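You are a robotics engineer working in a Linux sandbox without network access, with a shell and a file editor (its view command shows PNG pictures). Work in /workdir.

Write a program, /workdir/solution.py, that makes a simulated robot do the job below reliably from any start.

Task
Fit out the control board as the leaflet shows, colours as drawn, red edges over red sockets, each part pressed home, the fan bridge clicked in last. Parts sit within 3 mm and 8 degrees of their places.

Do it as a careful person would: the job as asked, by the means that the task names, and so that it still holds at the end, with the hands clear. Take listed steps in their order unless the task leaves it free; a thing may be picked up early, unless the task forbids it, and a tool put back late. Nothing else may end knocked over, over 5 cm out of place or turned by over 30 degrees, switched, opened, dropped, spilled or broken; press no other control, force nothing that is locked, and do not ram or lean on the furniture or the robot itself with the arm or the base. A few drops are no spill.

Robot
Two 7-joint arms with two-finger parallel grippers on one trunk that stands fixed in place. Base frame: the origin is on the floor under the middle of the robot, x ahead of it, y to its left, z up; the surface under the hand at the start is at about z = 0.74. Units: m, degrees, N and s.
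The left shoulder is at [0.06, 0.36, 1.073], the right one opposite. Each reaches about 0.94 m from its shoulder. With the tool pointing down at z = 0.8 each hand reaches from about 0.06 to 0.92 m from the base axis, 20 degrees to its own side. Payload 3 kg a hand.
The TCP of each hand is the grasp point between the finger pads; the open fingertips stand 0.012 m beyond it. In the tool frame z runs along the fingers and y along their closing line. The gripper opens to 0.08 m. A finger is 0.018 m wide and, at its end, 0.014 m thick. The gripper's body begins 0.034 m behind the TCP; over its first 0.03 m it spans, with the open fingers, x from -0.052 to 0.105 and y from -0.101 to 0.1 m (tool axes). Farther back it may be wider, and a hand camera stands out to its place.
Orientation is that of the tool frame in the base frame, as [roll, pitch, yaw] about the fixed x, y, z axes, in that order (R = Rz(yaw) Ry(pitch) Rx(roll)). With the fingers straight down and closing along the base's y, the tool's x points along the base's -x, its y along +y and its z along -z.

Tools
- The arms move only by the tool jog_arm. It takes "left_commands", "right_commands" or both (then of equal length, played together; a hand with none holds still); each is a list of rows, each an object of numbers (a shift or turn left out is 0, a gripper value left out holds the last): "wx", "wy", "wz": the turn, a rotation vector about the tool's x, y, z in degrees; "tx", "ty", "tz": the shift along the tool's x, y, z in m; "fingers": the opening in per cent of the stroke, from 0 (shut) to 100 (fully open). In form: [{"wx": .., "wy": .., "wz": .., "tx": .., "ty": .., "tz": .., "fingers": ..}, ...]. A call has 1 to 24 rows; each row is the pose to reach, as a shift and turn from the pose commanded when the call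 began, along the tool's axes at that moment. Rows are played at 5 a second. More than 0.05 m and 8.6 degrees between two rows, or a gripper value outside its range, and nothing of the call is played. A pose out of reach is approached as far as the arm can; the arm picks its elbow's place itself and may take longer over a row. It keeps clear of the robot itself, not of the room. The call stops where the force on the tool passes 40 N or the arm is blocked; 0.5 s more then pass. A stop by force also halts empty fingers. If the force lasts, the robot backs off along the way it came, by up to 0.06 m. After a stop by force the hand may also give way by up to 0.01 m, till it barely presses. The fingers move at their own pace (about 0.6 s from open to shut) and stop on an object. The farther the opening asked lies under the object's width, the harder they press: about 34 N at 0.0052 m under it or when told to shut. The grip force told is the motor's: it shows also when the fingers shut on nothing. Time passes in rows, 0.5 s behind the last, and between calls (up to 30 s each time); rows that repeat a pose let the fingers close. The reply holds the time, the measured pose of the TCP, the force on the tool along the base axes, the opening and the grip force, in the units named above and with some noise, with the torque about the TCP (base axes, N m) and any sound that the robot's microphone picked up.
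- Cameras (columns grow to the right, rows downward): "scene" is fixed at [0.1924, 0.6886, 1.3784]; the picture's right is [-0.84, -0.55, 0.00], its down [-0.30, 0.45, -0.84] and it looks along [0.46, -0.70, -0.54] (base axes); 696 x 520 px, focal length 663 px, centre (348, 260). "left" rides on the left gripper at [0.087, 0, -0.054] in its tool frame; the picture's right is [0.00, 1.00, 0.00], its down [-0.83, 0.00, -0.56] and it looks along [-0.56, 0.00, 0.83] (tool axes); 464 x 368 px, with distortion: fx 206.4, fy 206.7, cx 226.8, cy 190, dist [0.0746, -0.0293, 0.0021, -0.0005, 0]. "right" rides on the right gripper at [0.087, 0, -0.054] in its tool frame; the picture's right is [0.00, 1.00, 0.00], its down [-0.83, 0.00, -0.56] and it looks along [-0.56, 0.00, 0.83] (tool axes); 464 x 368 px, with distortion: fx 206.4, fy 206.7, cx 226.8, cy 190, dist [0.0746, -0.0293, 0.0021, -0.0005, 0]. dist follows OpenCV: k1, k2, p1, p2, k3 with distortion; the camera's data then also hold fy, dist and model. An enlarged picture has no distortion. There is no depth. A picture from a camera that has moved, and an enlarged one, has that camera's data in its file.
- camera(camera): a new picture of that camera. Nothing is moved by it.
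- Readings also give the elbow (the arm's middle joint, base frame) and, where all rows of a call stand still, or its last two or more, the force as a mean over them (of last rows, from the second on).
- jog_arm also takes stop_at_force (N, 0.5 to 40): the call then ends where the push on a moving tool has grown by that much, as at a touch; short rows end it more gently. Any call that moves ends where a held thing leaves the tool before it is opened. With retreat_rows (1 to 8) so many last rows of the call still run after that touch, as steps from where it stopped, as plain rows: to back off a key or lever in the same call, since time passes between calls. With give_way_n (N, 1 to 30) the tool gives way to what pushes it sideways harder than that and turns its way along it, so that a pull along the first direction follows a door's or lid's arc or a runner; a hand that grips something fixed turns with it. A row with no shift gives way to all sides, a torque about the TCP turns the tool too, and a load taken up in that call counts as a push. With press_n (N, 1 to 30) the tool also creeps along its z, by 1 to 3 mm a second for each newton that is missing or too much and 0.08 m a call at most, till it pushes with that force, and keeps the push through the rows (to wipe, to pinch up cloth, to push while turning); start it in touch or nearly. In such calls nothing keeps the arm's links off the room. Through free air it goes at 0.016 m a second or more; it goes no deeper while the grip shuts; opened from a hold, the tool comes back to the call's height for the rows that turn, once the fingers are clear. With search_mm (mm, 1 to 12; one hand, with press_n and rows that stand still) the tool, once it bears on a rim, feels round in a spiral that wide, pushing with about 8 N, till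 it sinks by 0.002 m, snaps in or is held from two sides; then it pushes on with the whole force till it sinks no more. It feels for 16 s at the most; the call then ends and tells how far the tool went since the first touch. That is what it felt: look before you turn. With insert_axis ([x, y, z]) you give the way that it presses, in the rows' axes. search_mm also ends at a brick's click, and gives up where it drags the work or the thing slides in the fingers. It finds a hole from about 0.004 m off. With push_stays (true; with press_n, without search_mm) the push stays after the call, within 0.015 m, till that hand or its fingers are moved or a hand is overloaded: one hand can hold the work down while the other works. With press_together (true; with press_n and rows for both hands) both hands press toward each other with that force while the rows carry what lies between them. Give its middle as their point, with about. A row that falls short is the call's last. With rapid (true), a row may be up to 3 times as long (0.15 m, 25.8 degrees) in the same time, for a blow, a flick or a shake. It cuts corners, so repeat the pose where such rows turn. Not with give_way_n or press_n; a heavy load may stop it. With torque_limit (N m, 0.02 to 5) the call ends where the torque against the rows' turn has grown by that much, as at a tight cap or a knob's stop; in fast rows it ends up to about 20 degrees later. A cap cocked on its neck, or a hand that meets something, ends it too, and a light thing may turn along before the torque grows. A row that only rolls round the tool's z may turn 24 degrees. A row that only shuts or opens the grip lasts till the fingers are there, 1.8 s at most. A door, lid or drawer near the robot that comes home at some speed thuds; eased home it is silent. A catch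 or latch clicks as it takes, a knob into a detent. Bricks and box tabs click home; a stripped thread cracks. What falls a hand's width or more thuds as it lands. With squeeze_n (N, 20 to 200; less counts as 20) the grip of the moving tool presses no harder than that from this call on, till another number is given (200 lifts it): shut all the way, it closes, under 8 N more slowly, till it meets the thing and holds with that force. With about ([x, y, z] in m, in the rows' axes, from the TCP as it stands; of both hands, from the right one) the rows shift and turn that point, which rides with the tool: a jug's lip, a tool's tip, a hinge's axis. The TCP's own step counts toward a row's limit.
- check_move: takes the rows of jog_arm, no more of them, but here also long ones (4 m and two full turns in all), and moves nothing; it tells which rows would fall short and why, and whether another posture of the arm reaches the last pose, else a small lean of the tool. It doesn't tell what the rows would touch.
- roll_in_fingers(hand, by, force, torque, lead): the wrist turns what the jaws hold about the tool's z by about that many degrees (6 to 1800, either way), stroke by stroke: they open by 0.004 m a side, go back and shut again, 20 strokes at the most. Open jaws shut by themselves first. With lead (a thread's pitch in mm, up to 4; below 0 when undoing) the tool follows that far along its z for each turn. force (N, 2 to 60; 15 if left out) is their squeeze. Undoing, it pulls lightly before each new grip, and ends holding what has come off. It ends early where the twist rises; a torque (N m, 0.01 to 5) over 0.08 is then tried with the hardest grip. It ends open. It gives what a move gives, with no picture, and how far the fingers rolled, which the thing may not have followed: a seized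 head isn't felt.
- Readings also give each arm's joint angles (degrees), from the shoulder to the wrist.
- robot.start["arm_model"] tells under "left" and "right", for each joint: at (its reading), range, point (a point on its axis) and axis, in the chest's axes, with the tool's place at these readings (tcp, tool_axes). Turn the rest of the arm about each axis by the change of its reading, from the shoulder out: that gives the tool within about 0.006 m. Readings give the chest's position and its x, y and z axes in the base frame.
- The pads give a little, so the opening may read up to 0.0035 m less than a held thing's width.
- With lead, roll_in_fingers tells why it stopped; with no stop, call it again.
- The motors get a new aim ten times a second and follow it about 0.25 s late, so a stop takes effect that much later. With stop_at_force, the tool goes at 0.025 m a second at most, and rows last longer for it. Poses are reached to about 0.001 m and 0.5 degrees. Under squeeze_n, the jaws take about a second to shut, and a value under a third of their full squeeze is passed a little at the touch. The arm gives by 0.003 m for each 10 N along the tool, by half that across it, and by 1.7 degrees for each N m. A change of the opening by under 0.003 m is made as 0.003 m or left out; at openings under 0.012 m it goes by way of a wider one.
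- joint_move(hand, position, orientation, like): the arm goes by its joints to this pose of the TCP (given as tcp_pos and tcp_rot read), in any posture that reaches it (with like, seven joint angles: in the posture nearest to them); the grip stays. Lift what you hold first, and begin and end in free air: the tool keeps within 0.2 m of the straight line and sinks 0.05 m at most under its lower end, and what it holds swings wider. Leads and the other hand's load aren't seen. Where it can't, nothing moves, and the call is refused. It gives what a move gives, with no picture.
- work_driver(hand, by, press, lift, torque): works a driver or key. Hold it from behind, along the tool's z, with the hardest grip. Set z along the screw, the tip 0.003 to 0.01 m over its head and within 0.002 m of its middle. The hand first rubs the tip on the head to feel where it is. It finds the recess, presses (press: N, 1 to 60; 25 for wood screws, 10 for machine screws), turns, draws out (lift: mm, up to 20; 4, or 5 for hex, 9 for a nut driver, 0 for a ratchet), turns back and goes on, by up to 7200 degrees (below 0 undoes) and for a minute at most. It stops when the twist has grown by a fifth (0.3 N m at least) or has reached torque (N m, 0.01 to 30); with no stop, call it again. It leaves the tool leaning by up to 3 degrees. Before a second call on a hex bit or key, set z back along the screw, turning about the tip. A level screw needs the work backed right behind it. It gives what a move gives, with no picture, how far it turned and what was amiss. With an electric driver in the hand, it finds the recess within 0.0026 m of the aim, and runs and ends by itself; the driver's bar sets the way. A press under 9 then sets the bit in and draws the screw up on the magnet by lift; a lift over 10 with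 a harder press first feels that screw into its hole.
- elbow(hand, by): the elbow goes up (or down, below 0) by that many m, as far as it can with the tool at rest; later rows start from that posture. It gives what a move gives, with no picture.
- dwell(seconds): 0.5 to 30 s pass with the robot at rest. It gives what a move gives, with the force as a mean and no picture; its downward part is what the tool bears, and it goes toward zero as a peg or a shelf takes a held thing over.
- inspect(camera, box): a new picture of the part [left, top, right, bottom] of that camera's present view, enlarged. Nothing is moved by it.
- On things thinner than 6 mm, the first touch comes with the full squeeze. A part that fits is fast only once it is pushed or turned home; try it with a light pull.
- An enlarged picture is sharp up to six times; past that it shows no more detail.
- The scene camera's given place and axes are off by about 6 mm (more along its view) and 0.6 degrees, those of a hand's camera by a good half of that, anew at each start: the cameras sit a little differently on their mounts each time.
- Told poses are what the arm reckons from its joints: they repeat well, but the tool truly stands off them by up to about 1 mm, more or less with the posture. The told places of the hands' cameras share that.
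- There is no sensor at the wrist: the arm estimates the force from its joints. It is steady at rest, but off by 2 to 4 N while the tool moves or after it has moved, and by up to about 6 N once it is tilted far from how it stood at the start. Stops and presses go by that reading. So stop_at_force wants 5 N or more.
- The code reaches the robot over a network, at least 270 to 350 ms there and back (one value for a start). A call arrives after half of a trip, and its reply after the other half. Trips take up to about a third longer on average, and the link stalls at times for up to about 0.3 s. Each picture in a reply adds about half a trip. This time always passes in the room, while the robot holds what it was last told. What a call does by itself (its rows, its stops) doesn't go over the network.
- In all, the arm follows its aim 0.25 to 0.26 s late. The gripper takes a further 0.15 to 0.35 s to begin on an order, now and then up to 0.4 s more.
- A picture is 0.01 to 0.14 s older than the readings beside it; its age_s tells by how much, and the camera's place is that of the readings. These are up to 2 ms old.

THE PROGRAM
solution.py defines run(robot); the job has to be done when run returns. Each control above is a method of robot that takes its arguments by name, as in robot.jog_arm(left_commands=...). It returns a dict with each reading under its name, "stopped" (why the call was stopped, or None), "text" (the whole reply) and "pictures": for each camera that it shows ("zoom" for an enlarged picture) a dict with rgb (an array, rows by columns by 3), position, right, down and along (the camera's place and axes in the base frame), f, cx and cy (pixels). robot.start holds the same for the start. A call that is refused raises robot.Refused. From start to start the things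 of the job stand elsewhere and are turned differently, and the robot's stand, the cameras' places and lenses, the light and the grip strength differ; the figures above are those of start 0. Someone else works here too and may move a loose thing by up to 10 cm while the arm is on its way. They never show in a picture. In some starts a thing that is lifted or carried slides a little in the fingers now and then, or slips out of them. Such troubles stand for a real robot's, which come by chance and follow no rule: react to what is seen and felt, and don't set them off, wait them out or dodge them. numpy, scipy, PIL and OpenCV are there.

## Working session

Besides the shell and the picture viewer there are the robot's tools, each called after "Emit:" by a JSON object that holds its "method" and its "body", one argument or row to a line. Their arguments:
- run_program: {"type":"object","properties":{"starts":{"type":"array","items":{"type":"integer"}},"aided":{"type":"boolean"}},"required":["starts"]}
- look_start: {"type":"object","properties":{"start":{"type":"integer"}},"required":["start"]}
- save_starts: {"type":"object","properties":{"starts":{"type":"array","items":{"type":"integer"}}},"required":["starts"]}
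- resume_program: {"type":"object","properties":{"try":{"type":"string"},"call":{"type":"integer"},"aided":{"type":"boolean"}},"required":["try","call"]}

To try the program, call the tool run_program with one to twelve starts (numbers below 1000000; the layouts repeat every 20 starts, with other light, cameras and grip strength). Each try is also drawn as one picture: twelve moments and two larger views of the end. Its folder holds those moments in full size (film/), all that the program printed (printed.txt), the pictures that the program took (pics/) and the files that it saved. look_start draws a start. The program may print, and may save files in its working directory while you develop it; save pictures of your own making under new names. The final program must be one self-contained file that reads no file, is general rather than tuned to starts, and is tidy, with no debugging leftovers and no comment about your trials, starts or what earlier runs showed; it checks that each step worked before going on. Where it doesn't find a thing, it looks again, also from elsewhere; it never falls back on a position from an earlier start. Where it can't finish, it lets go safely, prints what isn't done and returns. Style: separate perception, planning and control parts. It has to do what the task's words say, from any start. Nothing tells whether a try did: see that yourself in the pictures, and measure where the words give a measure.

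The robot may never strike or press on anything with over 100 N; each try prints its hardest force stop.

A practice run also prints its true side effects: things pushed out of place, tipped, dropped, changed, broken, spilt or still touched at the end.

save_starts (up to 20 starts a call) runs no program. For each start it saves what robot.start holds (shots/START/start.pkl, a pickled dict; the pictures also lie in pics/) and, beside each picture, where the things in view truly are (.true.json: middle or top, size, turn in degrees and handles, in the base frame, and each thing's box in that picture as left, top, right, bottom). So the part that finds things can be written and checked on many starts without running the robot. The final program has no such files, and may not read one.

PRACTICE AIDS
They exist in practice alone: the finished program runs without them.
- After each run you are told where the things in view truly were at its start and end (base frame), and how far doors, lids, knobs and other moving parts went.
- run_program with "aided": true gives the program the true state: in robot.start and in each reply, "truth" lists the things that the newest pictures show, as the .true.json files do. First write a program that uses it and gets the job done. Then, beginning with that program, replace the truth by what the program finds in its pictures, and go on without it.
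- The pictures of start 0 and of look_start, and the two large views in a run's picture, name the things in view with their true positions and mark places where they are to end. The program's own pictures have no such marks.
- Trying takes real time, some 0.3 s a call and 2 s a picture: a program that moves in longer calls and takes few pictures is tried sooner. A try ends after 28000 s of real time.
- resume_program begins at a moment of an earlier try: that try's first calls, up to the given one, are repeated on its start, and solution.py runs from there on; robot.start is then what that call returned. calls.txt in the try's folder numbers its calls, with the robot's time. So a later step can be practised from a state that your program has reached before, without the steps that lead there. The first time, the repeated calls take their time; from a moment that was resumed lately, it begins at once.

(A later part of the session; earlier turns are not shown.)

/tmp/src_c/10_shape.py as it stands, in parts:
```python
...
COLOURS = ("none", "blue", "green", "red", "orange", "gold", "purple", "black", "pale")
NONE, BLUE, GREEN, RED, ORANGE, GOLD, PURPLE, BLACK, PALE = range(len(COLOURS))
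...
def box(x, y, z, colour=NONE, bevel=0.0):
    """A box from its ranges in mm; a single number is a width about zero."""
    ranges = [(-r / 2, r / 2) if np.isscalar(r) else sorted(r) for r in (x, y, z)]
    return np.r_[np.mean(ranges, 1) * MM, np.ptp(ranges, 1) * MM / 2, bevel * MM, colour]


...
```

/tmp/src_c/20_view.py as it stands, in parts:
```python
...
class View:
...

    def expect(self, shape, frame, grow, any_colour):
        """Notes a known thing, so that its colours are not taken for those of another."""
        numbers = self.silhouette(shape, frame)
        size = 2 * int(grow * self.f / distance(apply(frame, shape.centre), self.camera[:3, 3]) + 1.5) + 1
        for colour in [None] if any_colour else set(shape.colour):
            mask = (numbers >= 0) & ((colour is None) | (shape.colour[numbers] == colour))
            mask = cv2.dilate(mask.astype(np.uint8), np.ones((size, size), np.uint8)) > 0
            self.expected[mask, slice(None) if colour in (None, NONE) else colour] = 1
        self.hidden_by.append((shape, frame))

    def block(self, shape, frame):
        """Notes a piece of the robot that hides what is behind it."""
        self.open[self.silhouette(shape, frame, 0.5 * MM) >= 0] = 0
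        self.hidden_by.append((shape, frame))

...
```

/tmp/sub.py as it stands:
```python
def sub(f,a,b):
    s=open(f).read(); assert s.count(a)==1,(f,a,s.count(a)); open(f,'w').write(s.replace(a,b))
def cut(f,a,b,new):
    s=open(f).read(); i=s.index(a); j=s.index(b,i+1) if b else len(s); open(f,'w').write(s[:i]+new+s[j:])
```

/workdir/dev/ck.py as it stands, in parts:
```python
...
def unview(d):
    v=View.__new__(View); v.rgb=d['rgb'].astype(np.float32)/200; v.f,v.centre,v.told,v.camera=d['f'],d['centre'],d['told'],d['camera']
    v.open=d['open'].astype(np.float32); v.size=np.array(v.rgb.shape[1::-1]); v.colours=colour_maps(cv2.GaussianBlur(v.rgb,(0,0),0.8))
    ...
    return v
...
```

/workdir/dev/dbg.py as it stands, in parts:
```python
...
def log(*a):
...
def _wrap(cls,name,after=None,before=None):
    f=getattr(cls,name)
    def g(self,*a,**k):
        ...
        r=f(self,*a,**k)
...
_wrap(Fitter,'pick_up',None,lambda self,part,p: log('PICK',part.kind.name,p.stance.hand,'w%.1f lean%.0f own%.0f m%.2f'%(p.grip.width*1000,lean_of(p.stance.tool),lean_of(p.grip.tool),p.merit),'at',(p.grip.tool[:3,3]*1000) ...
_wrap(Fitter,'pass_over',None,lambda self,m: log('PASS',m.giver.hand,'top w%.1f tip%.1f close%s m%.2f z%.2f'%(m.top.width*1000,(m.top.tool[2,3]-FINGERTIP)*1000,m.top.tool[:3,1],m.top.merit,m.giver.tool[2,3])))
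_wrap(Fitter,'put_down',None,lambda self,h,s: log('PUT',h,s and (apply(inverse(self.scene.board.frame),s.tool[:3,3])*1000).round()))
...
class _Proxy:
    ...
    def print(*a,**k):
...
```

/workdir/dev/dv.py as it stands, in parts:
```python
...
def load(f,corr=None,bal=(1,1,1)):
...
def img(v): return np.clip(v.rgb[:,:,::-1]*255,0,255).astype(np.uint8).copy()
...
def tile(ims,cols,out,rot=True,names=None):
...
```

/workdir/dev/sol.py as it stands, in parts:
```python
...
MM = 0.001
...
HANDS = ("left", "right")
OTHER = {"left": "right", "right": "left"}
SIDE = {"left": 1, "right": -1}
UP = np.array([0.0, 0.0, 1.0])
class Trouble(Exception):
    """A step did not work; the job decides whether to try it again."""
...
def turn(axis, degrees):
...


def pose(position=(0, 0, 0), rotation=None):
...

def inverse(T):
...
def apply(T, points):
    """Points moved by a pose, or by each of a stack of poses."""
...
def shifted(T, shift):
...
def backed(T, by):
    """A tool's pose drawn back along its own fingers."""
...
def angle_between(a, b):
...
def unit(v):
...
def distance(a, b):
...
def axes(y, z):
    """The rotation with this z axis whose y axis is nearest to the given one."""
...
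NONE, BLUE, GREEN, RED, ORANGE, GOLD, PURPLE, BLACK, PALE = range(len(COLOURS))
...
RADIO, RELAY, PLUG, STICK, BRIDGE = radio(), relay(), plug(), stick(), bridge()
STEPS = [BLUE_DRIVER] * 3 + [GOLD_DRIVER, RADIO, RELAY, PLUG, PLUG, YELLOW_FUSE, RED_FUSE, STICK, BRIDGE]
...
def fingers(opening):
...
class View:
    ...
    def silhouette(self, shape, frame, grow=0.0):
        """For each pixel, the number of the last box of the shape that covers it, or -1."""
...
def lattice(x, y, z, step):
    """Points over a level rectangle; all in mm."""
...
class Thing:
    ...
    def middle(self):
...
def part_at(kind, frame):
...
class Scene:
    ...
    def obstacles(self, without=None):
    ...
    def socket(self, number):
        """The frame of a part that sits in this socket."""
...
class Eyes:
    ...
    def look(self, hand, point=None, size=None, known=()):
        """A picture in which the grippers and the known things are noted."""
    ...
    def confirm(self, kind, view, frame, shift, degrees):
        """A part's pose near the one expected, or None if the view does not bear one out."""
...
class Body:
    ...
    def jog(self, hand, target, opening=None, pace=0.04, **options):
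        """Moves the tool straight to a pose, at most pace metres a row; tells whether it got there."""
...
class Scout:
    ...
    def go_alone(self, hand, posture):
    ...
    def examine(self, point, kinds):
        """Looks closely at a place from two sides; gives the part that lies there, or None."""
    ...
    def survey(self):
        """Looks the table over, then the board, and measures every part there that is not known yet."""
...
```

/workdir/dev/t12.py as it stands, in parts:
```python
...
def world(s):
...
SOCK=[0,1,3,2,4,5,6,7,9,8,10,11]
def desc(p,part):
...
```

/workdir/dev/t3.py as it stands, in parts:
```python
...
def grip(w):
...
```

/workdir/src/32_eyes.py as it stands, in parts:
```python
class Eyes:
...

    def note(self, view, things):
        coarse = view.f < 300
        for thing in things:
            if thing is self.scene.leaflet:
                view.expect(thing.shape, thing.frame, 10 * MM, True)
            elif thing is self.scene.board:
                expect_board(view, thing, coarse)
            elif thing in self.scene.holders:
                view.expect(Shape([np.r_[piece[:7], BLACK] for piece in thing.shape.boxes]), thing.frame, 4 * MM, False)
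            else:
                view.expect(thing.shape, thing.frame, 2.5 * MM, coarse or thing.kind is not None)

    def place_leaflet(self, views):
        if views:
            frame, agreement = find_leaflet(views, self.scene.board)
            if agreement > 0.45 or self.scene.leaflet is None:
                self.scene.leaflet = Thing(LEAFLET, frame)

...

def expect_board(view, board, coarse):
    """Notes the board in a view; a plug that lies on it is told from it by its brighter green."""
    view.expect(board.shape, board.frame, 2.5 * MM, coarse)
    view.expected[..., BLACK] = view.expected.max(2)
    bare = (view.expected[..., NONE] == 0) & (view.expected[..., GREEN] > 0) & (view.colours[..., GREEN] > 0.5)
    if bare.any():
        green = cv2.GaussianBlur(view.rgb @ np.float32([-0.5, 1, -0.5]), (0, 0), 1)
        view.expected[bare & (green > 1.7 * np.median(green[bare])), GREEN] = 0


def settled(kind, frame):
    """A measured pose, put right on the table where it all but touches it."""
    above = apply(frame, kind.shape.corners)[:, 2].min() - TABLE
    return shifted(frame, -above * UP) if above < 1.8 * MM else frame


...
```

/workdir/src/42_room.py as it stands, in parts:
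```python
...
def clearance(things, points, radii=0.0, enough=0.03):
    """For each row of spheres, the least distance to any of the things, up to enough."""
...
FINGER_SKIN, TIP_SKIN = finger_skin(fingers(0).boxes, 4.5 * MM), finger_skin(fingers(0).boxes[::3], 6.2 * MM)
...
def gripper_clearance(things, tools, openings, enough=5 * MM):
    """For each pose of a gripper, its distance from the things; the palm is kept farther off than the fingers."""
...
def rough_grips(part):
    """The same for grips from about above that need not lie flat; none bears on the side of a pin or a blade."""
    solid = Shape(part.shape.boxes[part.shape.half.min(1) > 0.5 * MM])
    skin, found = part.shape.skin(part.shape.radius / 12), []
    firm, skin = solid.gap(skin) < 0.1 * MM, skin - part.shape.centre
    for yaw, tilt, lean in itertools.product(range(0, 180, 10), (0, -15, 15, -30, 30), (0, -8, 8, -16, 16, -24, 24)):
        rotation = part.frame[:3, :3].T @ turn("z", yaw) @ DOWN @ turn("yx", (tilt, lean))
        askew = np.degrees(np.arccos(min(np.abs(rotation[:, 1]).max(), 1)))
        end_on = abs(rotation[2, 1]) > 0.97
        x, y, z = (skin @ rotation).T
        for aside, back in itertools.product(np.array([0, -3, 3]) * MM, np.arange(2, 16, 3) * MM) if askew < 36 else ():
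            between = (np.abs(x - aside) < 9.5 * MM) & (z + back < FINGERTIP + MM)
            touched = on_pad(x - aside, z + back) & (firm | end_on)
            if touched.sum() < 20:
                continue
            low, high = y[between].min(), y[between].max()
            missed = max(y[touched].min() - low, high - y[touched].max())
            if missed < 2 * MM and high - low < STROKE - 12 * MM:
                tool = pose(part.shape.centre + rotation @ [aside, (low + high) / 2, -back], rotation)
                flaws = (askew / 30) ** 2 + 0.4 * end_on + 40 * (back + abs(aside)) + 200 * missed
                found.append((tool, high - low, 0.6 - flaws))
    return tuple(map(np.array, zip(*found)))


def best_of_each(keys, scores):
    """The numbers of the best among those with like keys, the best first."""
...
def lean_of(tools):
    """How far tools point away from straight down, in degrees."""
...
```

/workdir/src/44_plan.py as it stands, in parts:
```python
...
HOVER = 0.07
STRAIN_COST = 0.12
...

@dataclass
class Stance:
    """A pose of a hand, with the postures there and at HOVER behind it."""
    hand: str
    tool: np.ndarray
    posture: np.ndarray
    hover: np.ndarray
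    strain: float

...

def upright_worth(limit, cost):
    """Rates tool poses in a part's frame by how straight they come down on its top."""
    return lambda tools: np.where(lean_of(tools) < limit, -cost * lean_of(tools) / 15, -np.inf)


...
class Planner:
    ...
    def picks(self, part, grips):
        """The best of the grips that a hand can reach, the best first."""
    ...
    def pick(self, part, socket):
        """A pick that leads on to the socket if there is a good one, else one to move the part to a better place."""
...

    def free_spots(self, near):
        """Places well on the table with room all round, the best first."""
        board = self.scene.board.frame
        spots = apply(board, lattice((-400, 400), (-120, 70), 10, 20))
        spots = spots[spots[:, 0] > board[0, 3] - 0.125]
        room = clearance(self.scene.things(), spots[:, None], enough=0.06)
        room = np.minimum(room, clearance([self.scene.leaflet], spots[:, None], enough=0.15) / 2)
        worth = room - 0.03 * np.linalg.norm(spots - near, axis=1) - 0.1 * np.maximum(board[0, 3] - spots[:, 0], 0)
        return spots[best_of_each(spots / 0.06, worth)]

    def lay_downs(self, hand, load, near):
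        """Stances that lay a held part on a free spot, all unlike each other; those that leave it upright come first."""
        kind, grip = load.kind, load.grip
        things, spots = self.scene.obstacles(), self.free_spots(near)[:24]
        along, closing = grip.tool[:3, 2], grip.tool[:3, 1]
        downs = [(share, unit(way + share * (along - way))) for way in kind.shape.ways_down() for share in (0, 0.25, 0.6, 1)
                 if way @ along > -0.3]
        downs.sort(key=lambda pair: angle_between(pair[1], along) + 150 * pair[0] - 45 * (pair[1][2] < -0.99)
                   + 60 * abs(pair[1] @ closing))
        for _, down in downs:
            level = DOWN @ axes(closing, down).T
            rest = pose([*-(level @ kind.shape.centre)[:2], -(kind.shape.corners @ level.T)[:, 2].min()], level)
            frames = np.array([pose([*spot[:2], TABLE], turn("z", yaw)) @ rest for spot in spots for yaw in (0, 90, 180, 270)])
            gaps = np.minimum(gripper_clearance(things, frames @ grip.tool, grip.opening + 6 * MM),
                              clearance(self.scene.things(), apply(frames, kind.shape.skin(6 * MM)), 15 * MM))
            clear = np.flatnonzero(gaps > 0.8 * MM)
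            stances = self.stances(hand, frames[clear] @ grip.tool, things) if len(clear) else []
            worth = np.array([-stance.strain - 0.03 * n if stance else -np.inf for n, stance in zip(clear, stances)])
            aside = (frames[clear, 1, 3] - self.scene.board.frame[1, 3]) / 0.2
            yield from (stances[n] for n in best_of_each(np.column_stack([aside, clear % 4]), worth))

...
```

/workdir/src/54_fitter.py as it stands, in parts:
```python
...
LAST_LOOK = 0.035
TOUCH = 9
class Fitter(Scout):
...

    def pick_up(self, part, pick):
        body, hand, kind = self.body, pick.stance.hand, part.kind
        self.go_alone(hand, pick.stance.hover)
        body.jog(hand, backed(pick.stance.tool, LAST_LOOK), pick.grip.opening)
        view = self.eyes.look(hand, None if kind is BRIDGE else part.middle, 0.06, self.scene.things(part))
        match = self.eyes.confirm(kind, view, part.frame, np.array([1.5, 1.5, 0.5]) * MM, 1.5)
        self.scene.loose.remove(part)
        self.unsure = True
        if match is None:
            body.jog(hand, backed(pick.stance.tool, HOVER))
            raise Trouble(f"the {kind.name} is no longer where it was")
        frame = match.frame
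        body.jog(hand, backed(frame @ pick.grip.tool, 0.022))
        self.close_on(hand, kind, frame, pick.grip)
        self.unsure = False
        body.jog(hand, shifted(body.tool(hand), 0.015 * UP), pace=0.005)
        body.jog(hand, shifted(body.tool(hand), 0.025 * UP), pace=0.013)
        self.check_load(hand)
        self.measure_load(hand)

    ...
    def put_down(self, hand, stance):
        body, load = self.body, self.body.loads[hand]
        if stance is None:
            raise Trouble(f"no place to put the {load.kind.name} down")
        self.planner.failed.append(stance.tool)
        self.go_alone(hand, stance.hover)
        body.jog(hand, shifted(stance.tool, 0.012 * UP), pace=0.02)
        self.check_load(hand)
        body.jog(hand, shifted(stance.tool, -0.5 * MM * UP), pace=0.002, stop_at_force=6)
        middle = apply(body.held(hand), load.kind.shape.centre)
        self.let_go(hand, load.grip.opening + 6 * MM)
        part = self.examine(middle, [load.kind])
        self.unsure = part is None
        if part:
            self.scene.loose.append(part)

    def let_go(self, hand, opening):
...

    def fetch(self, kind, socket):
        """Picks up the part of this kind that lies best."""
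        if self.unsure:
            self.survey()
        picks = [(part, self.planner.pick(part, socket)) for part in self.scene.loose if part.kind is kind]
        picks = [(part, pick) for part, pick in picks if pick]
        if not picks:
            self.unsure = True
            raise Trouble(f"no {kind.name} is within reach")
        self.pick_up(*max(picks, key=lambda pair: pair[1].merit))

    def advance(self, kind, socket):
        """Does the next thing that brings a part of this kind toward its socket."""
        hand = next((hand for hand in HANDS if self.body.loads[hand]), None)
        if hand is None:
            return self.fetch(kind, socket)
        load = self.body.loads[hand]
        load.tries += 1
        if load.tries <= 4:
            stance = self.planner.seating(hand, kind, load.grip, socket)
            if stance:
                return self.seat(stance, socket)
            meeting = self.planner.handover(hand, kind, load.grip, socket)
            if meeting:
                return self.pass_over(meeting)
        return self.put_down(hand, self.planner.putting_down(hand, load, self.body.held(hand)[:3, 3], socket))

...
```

View /workdir/v/a.png

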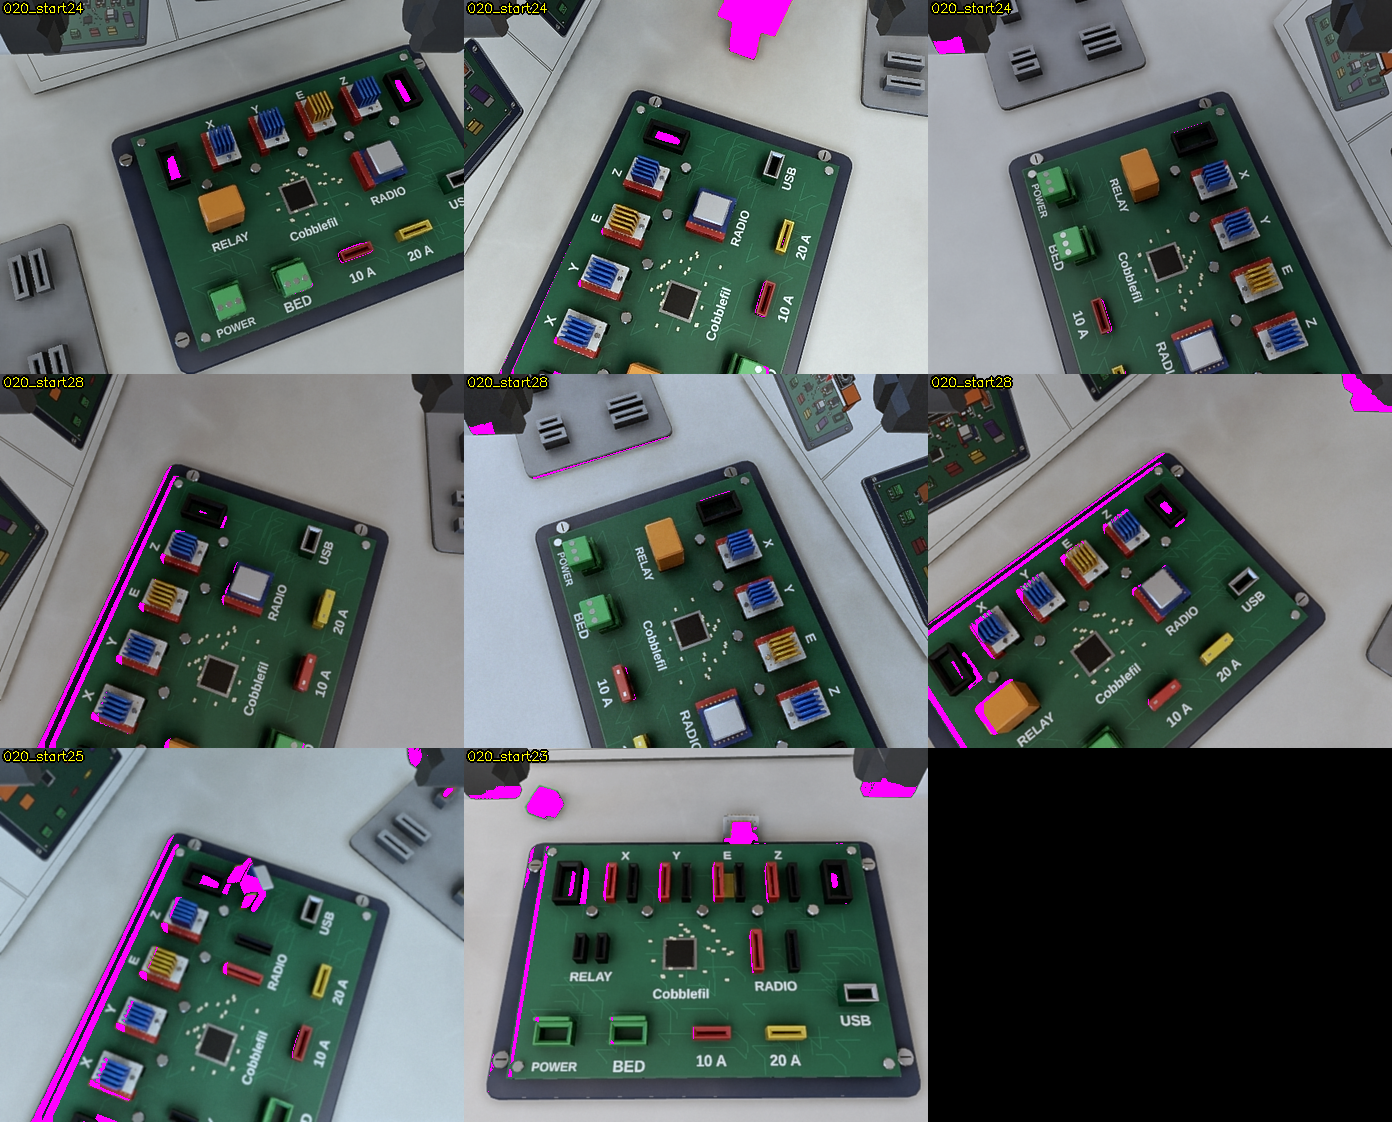

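```bash
cd /workdir/dev; export OMP_NUM_THREADS=1; cat > t32.py <<'E'
from ck import *
for run in sorted(glob.glob('../runs/020_*')):
    run=run.split('/')[-1]
    L=open(f'../runs/{run}/log.txt').read().split('\n'); k=None; out=[]
    for i,l in enumerate(L):
        if 'SEAT' in l: k=l.split()[-1]
        if 'press CLICK' in l and k in('6','7'):
            o=[w for w in L[i+1].split() if w[0]=='o'][0]
            vs,kind,frame,a,_=pickle.load(open(f'../runs/{run}/{o}_conf.pkl','rb')); v=unview(vs[0])
            m=v.silhouette(PLUG.shape,frame)==0; m=cv2.erode(m.astype(np.uint8),np.ones((7,7)))>0
            G=v.colours[...,GREEN]>0.5; b=G&(v.expected[...,NONE]==0)&(v.silhouette(PLUG.shape,frame,0.005)<0)
            g=v.rgb@np.float32([-0.5,1,-0.5]); hue=cv2.cvtColor(v.rgb,cv2.COLOR_RGB2HSV)[...,0]; gb=v.rgb[...,1]-v.rgb[...,2]
            print(run,'ratio',np.percentile(g[m&G]/np.median(g[b]),[10,50,90]),'pcb',np.percentile(g[b]/np.median(g[b]),[90,99]),'| g-b',np.percentile(gb[m&G]/np.median(gb[b]),[10,50,90]),np.percentile(gb[b]/np.median(gb[b]),[90,99]),'hue',np.percentile(hue[m&G],[10,50,90]).round(),np.percentile(hue[b],[1,10,50]).round())
E
python3 t32.py
```

```text
020_start22 ratio [2.18 2.29 2.38] pcb [1.11 1.29] | g-b [2.8  3.   3.07] [1.13 1.27] hue [132. 134. 136.] [145. 147. 150.]
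020_start22 ratio [2.02 2.34 2.43] pcb [1.18 1.39] | g-b [2.6  2.93 3.07] [1.13 1.33] hue [129. 135. 136.] [144. 147. 150.]
020_start23 ratio [2.27 2.44 2.5 ] pcb [1.1  1.29] | g-b [2.94 3.19 3.31] [1.13 1.25] hue [132. 134. 135.] [143. 148. 151.]
020_start23 ratio [2.19 2.4  2.48] pcb [1.15 1.37] | g-b [2.76 3.   3.12] [1.12 1.29] hue [130. 132. 133.] [143. 145. 149.]
020_start24 ratio [2.66 2.77 2.89] pcb [1.2  1.37] | g-b [3.42 3.58 3.67] [1.17 1.33] hue [131. 133. 134.] [143. 147. 150.]
020_start24 ratio [0.84 2.33 2.74] pcb [1.16 1.28] | g-b [0.79 3.07 3.64] [1.14 1.29] hue [133. 135. 152.] [145. 149. 152.]
020_start25 ratio [2.26 2.44 2.54] pcb [1.13 1.31] | g-b [3.17 3.42 3.58] [1.17 1.33] hue [132. 133. 135.] [147. 150. 152.]
020_start25 ratio [1.71 2.53 2.66] pcb [1.18 1.39] | g-b [2.5  3.42 3.58] [1.17 1.42] hue [130. 135. 136.] [147. 150. 153.]
020_start27 ratio [1.42 2.67 2.71] pcb [1.2  1.27] | g-b [1.86 3.64 3.79] [1.14 1.29] hue [134. 135. 142.] [148. 152. 154.]
020_start27 ratio [2.39 2.75 2.89] pcb [1.17 1.42] | g-b [3.17 3.58 3.75] [1.08 1.33] hue [131. 134. 136.] [145. 149. 151.]
020_start28 ratio [0.92 2.59 2.67] pcb [1.15 1.26] | g-b [0.92 3.46 3.54] [1.15 1.31] hue [132. 133. 149.] [138. 145. 150.]
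020_start28 ratio [2.27 2.64 2.76] pcb [1.15 1.36] | g-b [2.9  3.25 3.42] [1.08 1.25] hue [129. 130. 132.] [136. 141. 146.]
020_start29 ratio [2.12 2.68 2.85] pcb [1.15 1.35] | g-b [2.82 3.64 3.82] [1.18 1.36] hue [130. 133. 136.] [141. 146. 151.]
020_start29 ratio [2.44 2.75 2.88] pcb [1.19 1.41] | g-b [3.4 3.8 4.1] [1.3 1.5] hue [131. 133. 135.] [140. 146. 151.]
020_start31 ratio [2.16 2.47 2.51] pcb [1.12 1.3 ] | g-b [3.23 3.54 3.62] [1.15 1.38] hue [133. 134. 135.] [147. 150. 152.]
020_start31 ratio [1.1  2.67 2.74] pcb [1.19 1.43] | g-b [1.08 3.77 3.85] [1.23 1.46] hue [133. 134. 153.] [146. 149. 152.]
020_start32 ratio [1.95 2.61 2.68] pcb [1.12 1.32] | g-b [2.57 3.29 3.43] [1.07 1.29] hue [129. 134. 135.] [142. 146. 150.]
020_start32 ratio [2.32 2.7  2.81] pcb [1.16 1.41] | g-b [2.92 3.38 3.54] [1.08 1.31] hue [131. 133. 135.] [141. 145. 149.]
020_start35 ratio [2.26 2.54 2.62] pcb [1.1  1.28] | g-b [3.17 3.58 3.67] [1.17 1.33] hue [132. 134. 135.] [144. 148. 151.]
020_start35 ratio [2.63 2.84 2.95] pcb [1.18 1.39] | g-b [3.23 3.62 3.69] [1.08 1.31] hue [133. 134. 136.] [142. 147. 151.]
```

```bash
cd /workdir; cat > /tmp/e2.py <<'E'
import sys; sys.path.insert(0,'/tmp')
from sub import *
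S='/workdir/src/'
cut(S+'20_view.py','    def expect(','    def block(','''    def expect(self, shape, frame, grow, colours=ANY_COLOUR, painted=False):
        """Notes a known thing, so that its colours are not taken for those of another.

        These colours may show all over it; if it is painted, also the colour of each box on that box.
        """
        numbers = self.silhouette(shape, frame)
        size = 2 * int(grow * self.f / distance(apply(frame, shape.centre), self.camera[:3, 3]) + 1.5) + 1
        areas = [(shape.colour[numbers] == colour, [colour] if colour else ANY_COLOUR) for colour in set(shape.colour) if painted]
        for area, layers in areas + [(True, colours)]:
            rows, columns = np.nonzero(cv2.dilate(np.uint8(area & (numbers >= 0)), np.ones((size, size), np.uint8)))
            self.expected[rows[:, None], columns[:, None], layers] = 1
        self.hidden_by.append((shape, frame))

''')
sub(S+'10_shape.py','''SLABS =''','''ANY_COLOUR = range(len(COLOURS))
SLABS =''')
cut(S+'32_eyes.py','    def note(','    def place_leaflet(','''    def note(self, view, things):
        for thing in things:
            if thing is self.scene.board and view.f > 300:
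                expect_board(view, thing)
            elif thing in self.scene.holders:
                view.expect(thing.shape, thing.frame, 4 * MM, [BLACK])
            else:
                view.expect(thing.shape, thing.frame, (10 if thing is self.scene.leaflet else 2.5) * MM)

''')
cut(S+'32_eyes.py','def expect_board(','def settled(','''def expect_board(view, board):
    """Notes the board in a close view; a plug that lies on it is told from it by its brighter green."""
    view.expect(board.shape, board.frame, 2.5 * MM, [BLACK, GREEN], painted=True)
    bare = (view.expected[..., NONE] == 0) & (view.expected[..., GREEN] > 0) & (view.colours[..., GREEN] > 0.5)
    if bare.any():
        green = cv2.GaussianBlur(view.rgb[..., 1] - view.rgb[..., 2], (0, 0), 1)
        view.expected[bare & (green > 1.9 * np.median(green[bare])), GREEN] = 0


''')
E
python3 /tmp/e2.py; dev/build.sh; cd dev; python3 t31.py | cut -c1-200
```

```text
020_start24 853_zoom.png []
020_start24 821_zoom.png [([197.0, 19.0], 'orange', 1519)]
020_start24 810_zoom.png [([-205.0, -90.0], 'black', 0)]
020_start28 757_zoom.png [([7.0, 84.0], 'black', 13)]
020_start28 744_zoom.png [([-141.0, -23.0], 'black', 0), ([-190.0, -89.0], 'black', 0)]
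020_start28 695_zoom.png [([-84.0, 16.0], 'gold', 203), ([-63.0, 58.0], 'blue', 83), ([14.0, 84.0], 'black', 2), ([-30.0, 61.0], 'red', 36), ([55.0, 65.0], 'blue', 21), ([260.0, 25.0], 'black', 0)]
020_start25 377_zoom.png [([-4.0, 85.0], 'blue', 460), ([-63.0, 56.0], 'red', 52), ([91.0, 21.0], 'blue', 406), ([214.0, -92.0], 'red', 30), ([238.0, -62.0], 'black', 0)]
020_start23 042_zoom.png [([-96.0, -46.0], 'green', 32), ([-32.0, 48.0], 'red', 42), ([-67.0, 48.0], 'red', 42), ([23.0, 87.0], 'gold', 247), ([-115.0, 112.0], 'green', 368), ([-149.0, 121.0], 'black'
```

```bash
cd /workdir; cat > /tmp/e3.py <<'E'
import sys; sys.path.insert(0,'/tmp')
from sub import *
S='/workdir/src/'
sub(S+'42_room.py','''        end_on = abs(rotation[2, 1]) > 0.97
''','')
sub(S+'42_room.py','(firm | end_on)','firm')
sub(S+'42_room.py',' + 0.4 * end_on','')
sub(S+'42_room.py','none bears on the side of a pin or a blade','none bears on a pin or a blade')
cut(S+'44_plan.py','    def free_spots(','    def lay_downs(','''    def room_at(self, spots, without=None):
        """What places are worth for picking from: the room round them, less a cost toward the table's front edge."""
        room = clearance(self.scene.things(without), spots[:, None], enough=0.06)
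        room = np.minimum(room, clearance([self.scene.leaflet], spots[:, None], enough=0.15) / 2)
        forward = self.scene.board.frame[0, 3] - spots[:, 0]
        return room - 0.1 * np.maximum(forward, 0) - np.maximum(forward - 0.125, 0)

    def free_spots(self, near):
        """Places well on the table with room all round, the best first."""
        spots = apply(self.scene.board.frame, lattice((-400, 400), (-120, 70), 10, 20))
        return spots[best_of_each(spots / 0.06, self.room_at(spots) - 0.03 * np.linalg.norm(spots - near, axis=1))]

    def slides(self, part):
        """Level shifts that take a part to more room and meet nothing on the way, the best first."""
        skin, lengths = apply(part.frame, part.shape.skin(4 * MM)) + 1.5 * MM * UP, np.arange(0, 0.16, 0.005)
        found = []
        for way in turn("z", np.arange(0, 360, 10)[:, None])[:, :, 0]:
            shifts = lengths[:, None] * way
            gaps = clearance(self.scene.things(part), skin + shifts[:, None], enough=MM)
            shifts = shifts[np.logical_and.accumulate(gaps > gaps[0] - 1.5 * MM)][3:]
            if len(shifts):
                worth = self.room_at(part.middle + shifts, part) - 0.12 * np.linalg.norm(shifts, axis=1)
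                found.append((worth.max(), shifts[worth.argmax()]))
        return [shift for _, shift in sorted(found, key=lambda pair: -pair[0])]

    def push(self, part):
        """The best way to slide a part out of a tight place with the shut fingers, or None."""
        things, skin = self.scene.obstacles(part), apply(part.frame, part.shape.skin(2 * MM))
        low, high = skin[:, 2].min(), skin[:, 2].max()
        for shift in self.slides(part):
            way, tools, flaws = unit(shift), [], []
            for roll, tilt, lean, height, aside in itertools.product(range(0, 360, 90), (0, -25, 25), (0, -20, 20),
                                                                     np.array([2, 5, 9]) * MM, np.array([0, -5, 5]) * MM):
                rotation = axes(way, -UP) @ turn("yxz", (tilt, lean, 0)) @ turn("z", roll)
                tips = TIP_SKIN[0] @ rotation.T
                tool = pose([*part.middle[:2] + aside * np.cross(UP, way)[:2], low + height - tips[:, 2].min()], rotation)
                if low + height < high - 2.5 * MM:
                    fingers_there = apply(tool, FINGER_SKIN[0])
                    front = (fingers_there[fingers_there[:, 2] < high + 2 * MM] @ way).max()
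                    tools.append(shifted(tool, way * ((skin @ way).min() - 3 * MM - front)))
                    flaws.append(lean_of(tool) / 30 + 120 * height + 80 * abs(aside))
            tools, flaws = np.reshape(tools, (-1, 4, 4)), np.array(flaws)
            path = [(backed(tools, back), things + [part]) for back in (0, 0.01, 0.025)]
            path += [(pose(shift * share) @ tools, things) for share in np.linspace(0.1, 1.15, 8)]
            clear = np.arange(len(tools))
            for poses, around in path:
                clear = clear[gripper_clearance(around, poses[clear], 0) > 1.2 * MM]
            clear = clear[np.argsort(flaws[clear])][:12]
            for hand in sorted(HANDS, key=lambda hand: -SIDE[hand] * part.middle[1]) if len(clear) else ():
                stances = self.stances(hand, tools[clear], things + self.resting[OTHER[hand]])
                found = [(flaws[n] + 0.3 * stance.strain, stance) for n, stance in zip(clear, stances)
                         if stance and stance.strain < 5]
                if found:
                    return min(found, key=lambda pair: pair[0])[1], shift + 3 * MM * way
        return None

''')
E
python3 /tmp/e3.py; dev/build.sh; cd dev; cat > t33.py <<'E'
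from t12 import *
def one(s):
    arms,sc=world(s); pl=Planner(arms,sc); out=[]
    for k,n in zip(STEPS,SOCK):
        parts=[p for p in sc.loose if p.kind is k]; picks=[pl.pick(p,n) for p in parts]
        best=max(range(len(parts)),key=lambda i:picks[i].merit if picks[i] else -99); part,p=parts[best],picks[best]
        if p is None or p.merit<-0.6:
            o=f'{s:2d} {k.name[:12]:12s} tilt{angle_between(part.frame[:3,2],UP):4.0f} at {apply(inverse(sc.board.frame),part.middle)*1000//1} '+(desc(p,part)+' M%.2f close %s'%(p.merit,p.grip.tool[:3,1]) if p else 'NONE')
            t0=time.time(); r=pl.push(part)
            if r:
                part.frame=shifted(part.frame,r[1]); q=pl.pick(part,n)
                o+=' | PUSH %s %s lean%.0f st%.1f then %.2f'%(r[0].hand[0],(r[1]@sc.board.frame[:3,:3]*1000).round(),lean_of(r[0].tool),r[0].strain,q.merit if q else -9)
            print(o+' t%.1f'%(time.time()-t0),flush=True)
        sc.loose.remove(part); sc.seated.append(part_at(k,sc.socket(n)))
if __name__=='__main__': Pool(2).map(one,eval(sys.argv[1]),1)
E
export OMP_NUM_THREADS=1; time python3 t33.py "range(20)"
```

```text
 0 blue stepper tilt 106 at [-74. -99.   8.] l w13 lean1 own105 m-0.27 st0.3 M-1.61 close [ 0. -1.  0.] | PUSH l [-78. -30.   0.] lean0 st0.3 then 0.03 t1.8
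 1 blue stepper tilt 106 at [-155.  104.    8.] l w24 lean17 own95 m-0.85 st0.4 M-2.19 close [ 0.24 -0.9   0.35] | PUSH l [  0. -43.   0.] lean20 st0.4 then 0.13 t1.9
 0 blue stepper tilt  58 at [119.  55.  11.] r w23 lean22 own50 m-1.40 st0.3 M-2.75 close [-0.11 -0.93 -0.36] | PUSH r [ 22. -59.   0.] lean20 st0.3 then -0.61 t4.4
 2 blue stepper tilt 106 at [-190.  101.    8.] l w13 lean31 own75 m0.13 st0.6 M-1.25 close [ 0. -1.  0.] | PUSH l [  0. -28.   0.] lean0 st0.4 then 0.12 t2.0
 6 blue stepper tilt 106 at [-26.  95.   8.] r w25 lean0 own106 m-1.51 st0.2 M-2.84 close [-0.13  0.87 -0.48] | PUSH r [-45.  16.   0.] lean0 st0.2 then -1.60 t3.8
 8 terminal plu tilt  90 at [-207.   73.    7.] l w16 lean45 own135 m-0.70 st0.3 M-0.75 close [-1.  0.  0.] | PUSH l [-106.   39.    0.] lean0 st0.2 then -0.03 t2.1
11 blue stepper tilt 106 at [-208.  -47.    8.] l w13 lean1 own105 m-0.08 st0.2 M-1.40 close [0. 1. 0.] | PUSH l [-59. -72.   0.] lean0 st0.2 then 0.09 t1.8
11 relay        tilt  90 at [-48.  98.   8.] NONE | PUSH r [18.  0.  0.] lean0 st0.5 then -9.00 t3.2
14 terminal plu tilt  90 at [-227.  -48.   11.] l w16 lean0 own90 m-0.59 st0.2 M-0.61 close [-1.  0.  0.] | PUSH l [-12. -72.   0.] lean25 st0.3 then 0.05 t2.2
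15 terminal plu tilt  90 at [-25. 130.   7.] r w23 lean0 own90 m0.11 st0.5 M-1.25 close [-0.04  0.    1.  ] | PUSH l [  4. -23.   0.] lean25 st0.5 then -1.24 t3.0
15 fan bridge   tilt   0 at [289. 250.  23.] r w42 lean45 own45 m0.15 st1.0 M-1.27 close [ 0. -1.  0.] | PUSH r [14. 12.  0.] lean32 st0.3 then 0.81 t3.3
17 blue stepper tilt 106 at [ -86. -100.    8.] l w13 lean1 own105 m-0.26 st0.3 M-1.59 close [ 0. -1.  0.] | PUSH l [-54. -33.   0.] lean0 st0.3 then 0.13 t2.1
18 gold stepper tilt  70 at [-125.  -53.   10.] l w23 lean10 own60 m0.06 st0.3 M-1.28 close [ 0. -1.  0.] | PUSH l [-49. -61.   0.] lean32 st0.4 then 0.32 t1.3
17 terminal plu tilt  90 at [ 84. 111.   7.] r w23 lean0 own90 m0.10 st0.3 M-1.23 close [-0.04  0.   -1.  ] | PUSH r [18.  0.  0.] lean0 st0.3 then -1.22 t2.9
real	4m26.417s
user	8m19.513s
sys	0m7.090s
```

```bash
cd /workdir/dev; export OMP_NUM_THREADS=1; cat > t34.py <<'E'
from t12 import *
ims=[];names=[]
for s,at in ((11,(-0.048,0.098)),(6,(-0.026,0.095)),(0,(0.119,0.055))):
    arms,sc=world(s); part=min(sc.loose,key=lambda p:distance(apply(inverse(sc.board.frame),p.middle)[:2],at))
    print(s,'leaflet',(apply(inverse(sc.board.frame),sc.leaflet.frame[:3,3])*1000).round(),'axes',(sc.board.frame[:3,:3].T@part.frame[:3,:3]).T.round(2).tolist(),[(t.kind.name[:5],(apply(inverse(sc.board.frame),t.middle)*1000).round()) for t in sc.loose if 0<distance(t.middle,part.middle)<0.12])
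    r=[r for r in P if r[0]==s and distance(r[8][:3,3],part.frame[:3,3])<0.004][0]
    for k in (0,1): ims.append(img(load(f'../data/{s}/{r[1]}_{k}.pkl'))); names.append(str(s))
tile(ims,2,'a',names=names)
E
python3 t34.py
```

```text
11 leaflet [ 36. 142.   0.] axes [[0.02, 1.0, -0.0], [-0.01, -0.0, -1.0], [-1.0, 0.02, 0.01]] []
6 leaflet [-79. 178.   0.] axes [[0.24, -0.14, 0.96], [-0.49, -0.87, -0.0], [0.84, -0.48, -0.27]] []
0 leaflet [-39. 107.   0.] axes [[0.52, -0.03, 0.85], [0.07, 1.0, -0.01], [-0.85, 0.06, 0.53]] []
```

View /workdir/v/a.png

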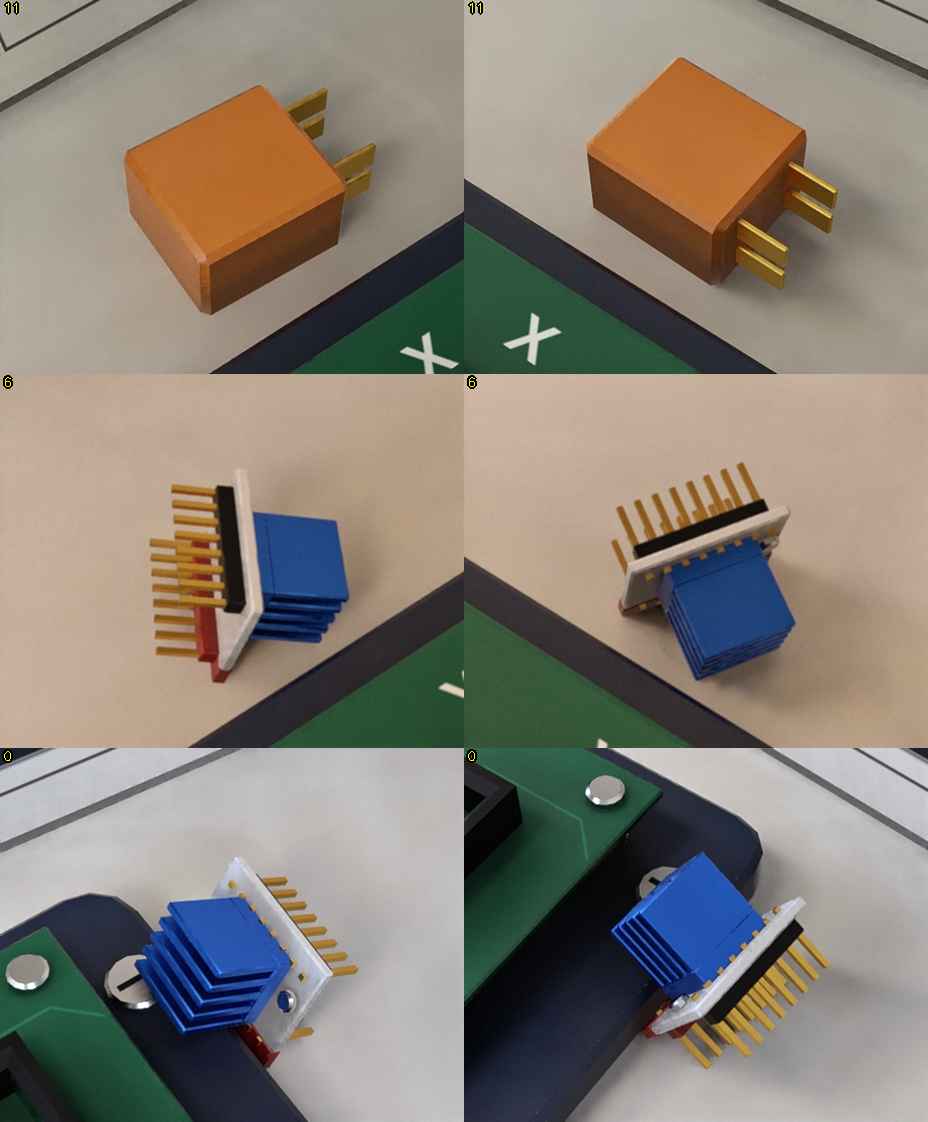

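```bash
cd /workdir; cat > /tmp/e4.py <<'E'
import sys; sys.path.insert(0,'/tmp')
from sub import *
S='/workdir/src/'
cut(S+'44_plan.py','    def slides(','    def lay_downs(','''    def slides(self, part):
        """Level shifts that take a part to more room and meet nothing on the way, the best first."""
        skin, lengths = apply(part.frame, part.shape.skin(4 * MM)) + 1.5 * MM * UP, np.arange(0, 0.2, 0.005)
        shifts = []
        for way in turn("z", np.arange(0, 360, 10)[:, None])[:, :, 0]:
            gaps = clearance(self.scene.things(part), skin + lengths[:, None, None] * way, enough=MM)
            shifts += [length * way for length in lengths[np.logical_and.accumulate(gaps > gaps[0] - 1.5 * MM)][3:]]
        shifts = np.reshape(shifts, (-1, 3))
        worth = self.room_at(part.middle + shifts, part) - 0.1 * np.linalg.norm(shifts, axis=1)
        return shifts[best_of_each(np.column_stack([4 * unit(shifts), shifts / 0.06]), worth)]

    def pusher(self, part, shift):
        """The stance from which the shut fingers can slide a part by this much, or None."""
        things, skin, way = self.scene.obstacles(part), apply(part.frame, part.shape.skin(2 * MM)), unit(shift)
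        low, high, tools, flaws = skin[:, 2].min(), skin[:, 2].max(), [], []
        for roll, tilt, lean in itertools.product(range(0, 360, 90), (0, -25, 25), (0, -20, 20)):
            rotation = axes(way, -UP) @ turn("yx", (tilt, lean)) @ turn("z", roll)
            tips = FINGER_SKIN[0] @ rotation.T
            lowest = tips[:, 2].min()
            for height, aside in itertools.product(np.array([2, 5, 9]) * MM, np.array([0, -5, 5]) * MM):
                if low + height < high - 2.5 * MM:
                    front = (tips[tips[:, 2] - lowest < high - low - height + 2 * MM] @ way).max()
                    place = part.middle + aside * np.cross(UP, way) + way * (((skin - part.middle) @ way).min() - 3 * MM - front)
                    tools.append(pose([*place[:2], low + height - lowest], rotation))
                    flaws.append(lean_of(tools[-1]) / 30 + 120 * height + 80 * abs(aside))
        tools, clear = np.reshape(tools, (-1, 4, 4)), np.argsort(flaws)
        path = [(backed(tools, back), things + [part]) for back in (0, 0.01, 0.025)]
        for poses, around in path + [(pose(way * gone) @ tools, things) for gone in np.arange(distance(shift, 0) + 4 * MM, 0, -0.01)]:
            clear = clear[gripper_clearance(around, poses[clear], 0) > 1.2 * MM]
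        found, clear = [], clear[:12]
        for hand in HANDS if len(clear) else ():
            starts, ends = (self.stances(hand, poses[clear], things + self.resting[OTHER[hand]]) for poses in (tools, pose(shift) @ tools))
            found += [(flaws[n] + 0.3 * (start.strain + end.strain), start) for n, start, end in zip(clear, starts, ends) if start and end]
        return min(found, key=lambda pair: pair[0], default=(0, None))[1]

    def push(self, part, socket):
        """The best way to slide a part to where it can be picked up, or None."""
        found, index = [], self.scene.loose.index(part)
        for shift in self.slides(part):
            stance = self.pusher(part, shift)
            if stance:
                self.scene.loose[index] = part_at(part.kind, shifted(part.frame, shift))
                pick = self.pick(self.scene.loose[index], socket)
                self.scene.loose[index] = part
                worth = (min(pick.merit, 0) if pick else -4) - 3 * distance(shift, 0) - STRAIN_COST * stance.strain
                found.append(Push(stance, shift + 3 * MM * unit(shift), worth - 1.7))
                if worth > -0.5 - 0.1 * len(found) or len(found) == 12:
                    break
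        return max(found, key=lambda push: push.merit, default=None)

''')
sub(S+'44_plan.py','''def upright_worth(''','''@dataclass
class Push:
    stance: Stance
    shift: np.ndarray
    merit: float


def upright_worth(''')
cut(S+'54_fitter.py','    def pick_up(','        body.jog(hand, backed(frame @ pick.grip.tool, 0.022))','''    def approach(self, part, stance, opening, away):
        """Brings a hand close to a loose part, and gives the part's pose as it shows from there."""
        body, hand, kind = self.body, stance.hand, part.kind
        self.go_alone(hand, stance.hover)
        body.jog(hand, backed(stance.tool, away), opening)
        view = self.eyes.look(hand, None if kind is BRIDGE else part.middle, 0.06, self.scene.things(part))
        match = self.eyes.confirm(kind, view, part.frame, np.array([1.5, 1.5, 0.5]) * MM, 1.5)
        self.scene.loose.remove(part)
        self.unsure = True
        if match is None:
            body.jog(hand, backed(stance.tool, HOVER))
            raise Trouble(f"the {kind.name} is no longer where it was")
        return match.frame

    def find_again(self, kind, point):
        part = self.examine(point, [kind])
        self.unsure = part is None
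        if part:
            self.scene.loose.append(part)

    def slide(self, part, push):
        """Pushes a part out of a tight place with the shut fingers."""
        body, hand = self.body, push.stance.hand
        frame = self.approach(part, push.stance, 0, HOVER)
        start = shifted(push.stance.tool, (apply(frame, part.shape.centre) - part.middle) * [1, 1, 0])
        self.planner.failed.append(push.stance.tool)
        body.jog(hand, backed(start, 0.025))
        if body.jog(hand, start, stop_at_force=TOUCH):
            body.jog(hand, shifted(start, push.shift), pace=0.005, stop_at_force=TOUCH)
            body.jog(hand, shifted(body.tool(hand), -4 * MM * unit(push.shift)))
        gone = (body.tool(hand) - start)[:3, 3] * [1, 1, 0]
        body.jog(hand, backed(body.tool(hand), HOVER), pace=0.015)
        self.find_again(part.kind, part.middle + gone)

    def pick_up(self, part, pick):
        body, hand, kind = self.body, pick.stance.hand, part.kind
        frame = self.approach(part, pick.stance, pick.grip.opening, LAST_LOOK)
''')
sub(S+'54_fitter.py','''        part = self.examine(middle, [load.kind])
        self.unsure = part is None
        if part:
            self.scene.loose.append(part)
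''','''        self.find_again(load.kind, middle)
''')
cut(S+'54_fitter.py','    def fetch(','    def advance(','''    def fetch(self, kind, socket):
        """Picks up the part of this kind that lies best, or first slides one to where it can be picked up."""
        if self.unsure:
            self.survey()
        parts, ways = [part for part in self.scene.loose if part.kind is kind], []
        for plan, action in ((self.planner.pick, self.pick_up), (self.planner.push, self.slide)):
            if all(way.merit < -1.9 for _, _, way in ways):
                ways += [(action, part, way) for part in parts if (way := plan(part, socket))]
        if not ways:
            self.unsure = True
            raise Trouble(f"no {kind.name} is within reach")
        action, part, way = max(ways, key=lambda entry: entry[2].merit)
        action(part, way)

''')
D='/workdir/dev/dbg.py'
sub(D,"_wrap(Fitter,'pass_over'","_wrap(Fitter,'slide',None,lambda self,part,p: log('PUSH',part.kind.name,p.stance.hand,(p.shift@self.scene.board.frame[:3,:3]*1000).round(),'lean%.0f m%.2f'%(lean_of(p.stance.tool),p.merit)))\n_wrap(Fitter,'pass_over'")
sub('/workdir/dev/t33.py','''r=pl.push(part)''','''r=pl.push(part,n)''')
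sub('/workdir/dev/t33.py','''p.merit<-0.6''','''p.merit<-1.5''')
sub('/workdir/dev/t33.py','''            if r:
''','''            if r:
                o+=' PM%.2f'%r.merit; r=(r.stance,r.shift)
''')
E
python3 /tmp/e4.py; dev/build.sh; cd dev; export OMP_NUM_THREADS=1; time python3 t33.py "[0,1,6,11,17]"
```

```text
 0 blue stepper tilt 106 at [-74. -99.   8.] l w13 lean1 own105 m-0.27 st0.3 M-1.61 close [ 0. -1.  0.] PM-1.97 | PUSH l [-78. -30.   0.] lean0 st0.3 then 0.03 t2.7
 1 blue stepper tilt 106 at [-155.  104.    8.] l w24 lean17 own95 m-0.85 st0.4 M-2.19 close [ 0.24 -0.9   0.35] PM-1.87 | PUSH l [  0. -43.   0.] lean20 st0.4 then 0.13 t3.1
 0 blue stepper tilt  58 at [119.  55.  11.] r w23 lean22 own50 m-1.40 st0.3 M-2.75 close [-0.11 -0.93 -0.36] PM-2.52 | PUSH r [ 22. -59.   0.] lean20 st0.3 then -0.61 t22.5
 6 blue stepper tilt 106 at [-26.  95.   8.] r w25 lean0 own106 m-1.51 st0.2 M-2.84 close [-0.13  0.87 -0.48] PM-2.11 | PUSH r [-133.   -1.    0.] lean0 st0.2 then 0.12 t3.5
17 blue stepper tilt 106 at [ -86. -100.    8.] l w13 lean1 own105 m-0.26 st0.3 M-1.59 close [ 0. -1.  0.] PM-1.91 | PUSH l [-54. -33.   0.] lean0 st0.3 then 0.13 t3.3
11 relay        tilt  90 at [-48.  98.   8.] NONE PM-2.35 | PUSH l [-198.   -2.    0.] lean0 st0.5 then 0.74 t48.5
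real	1m58.605s
user	3m12.799s
sys	0m5.748s
```

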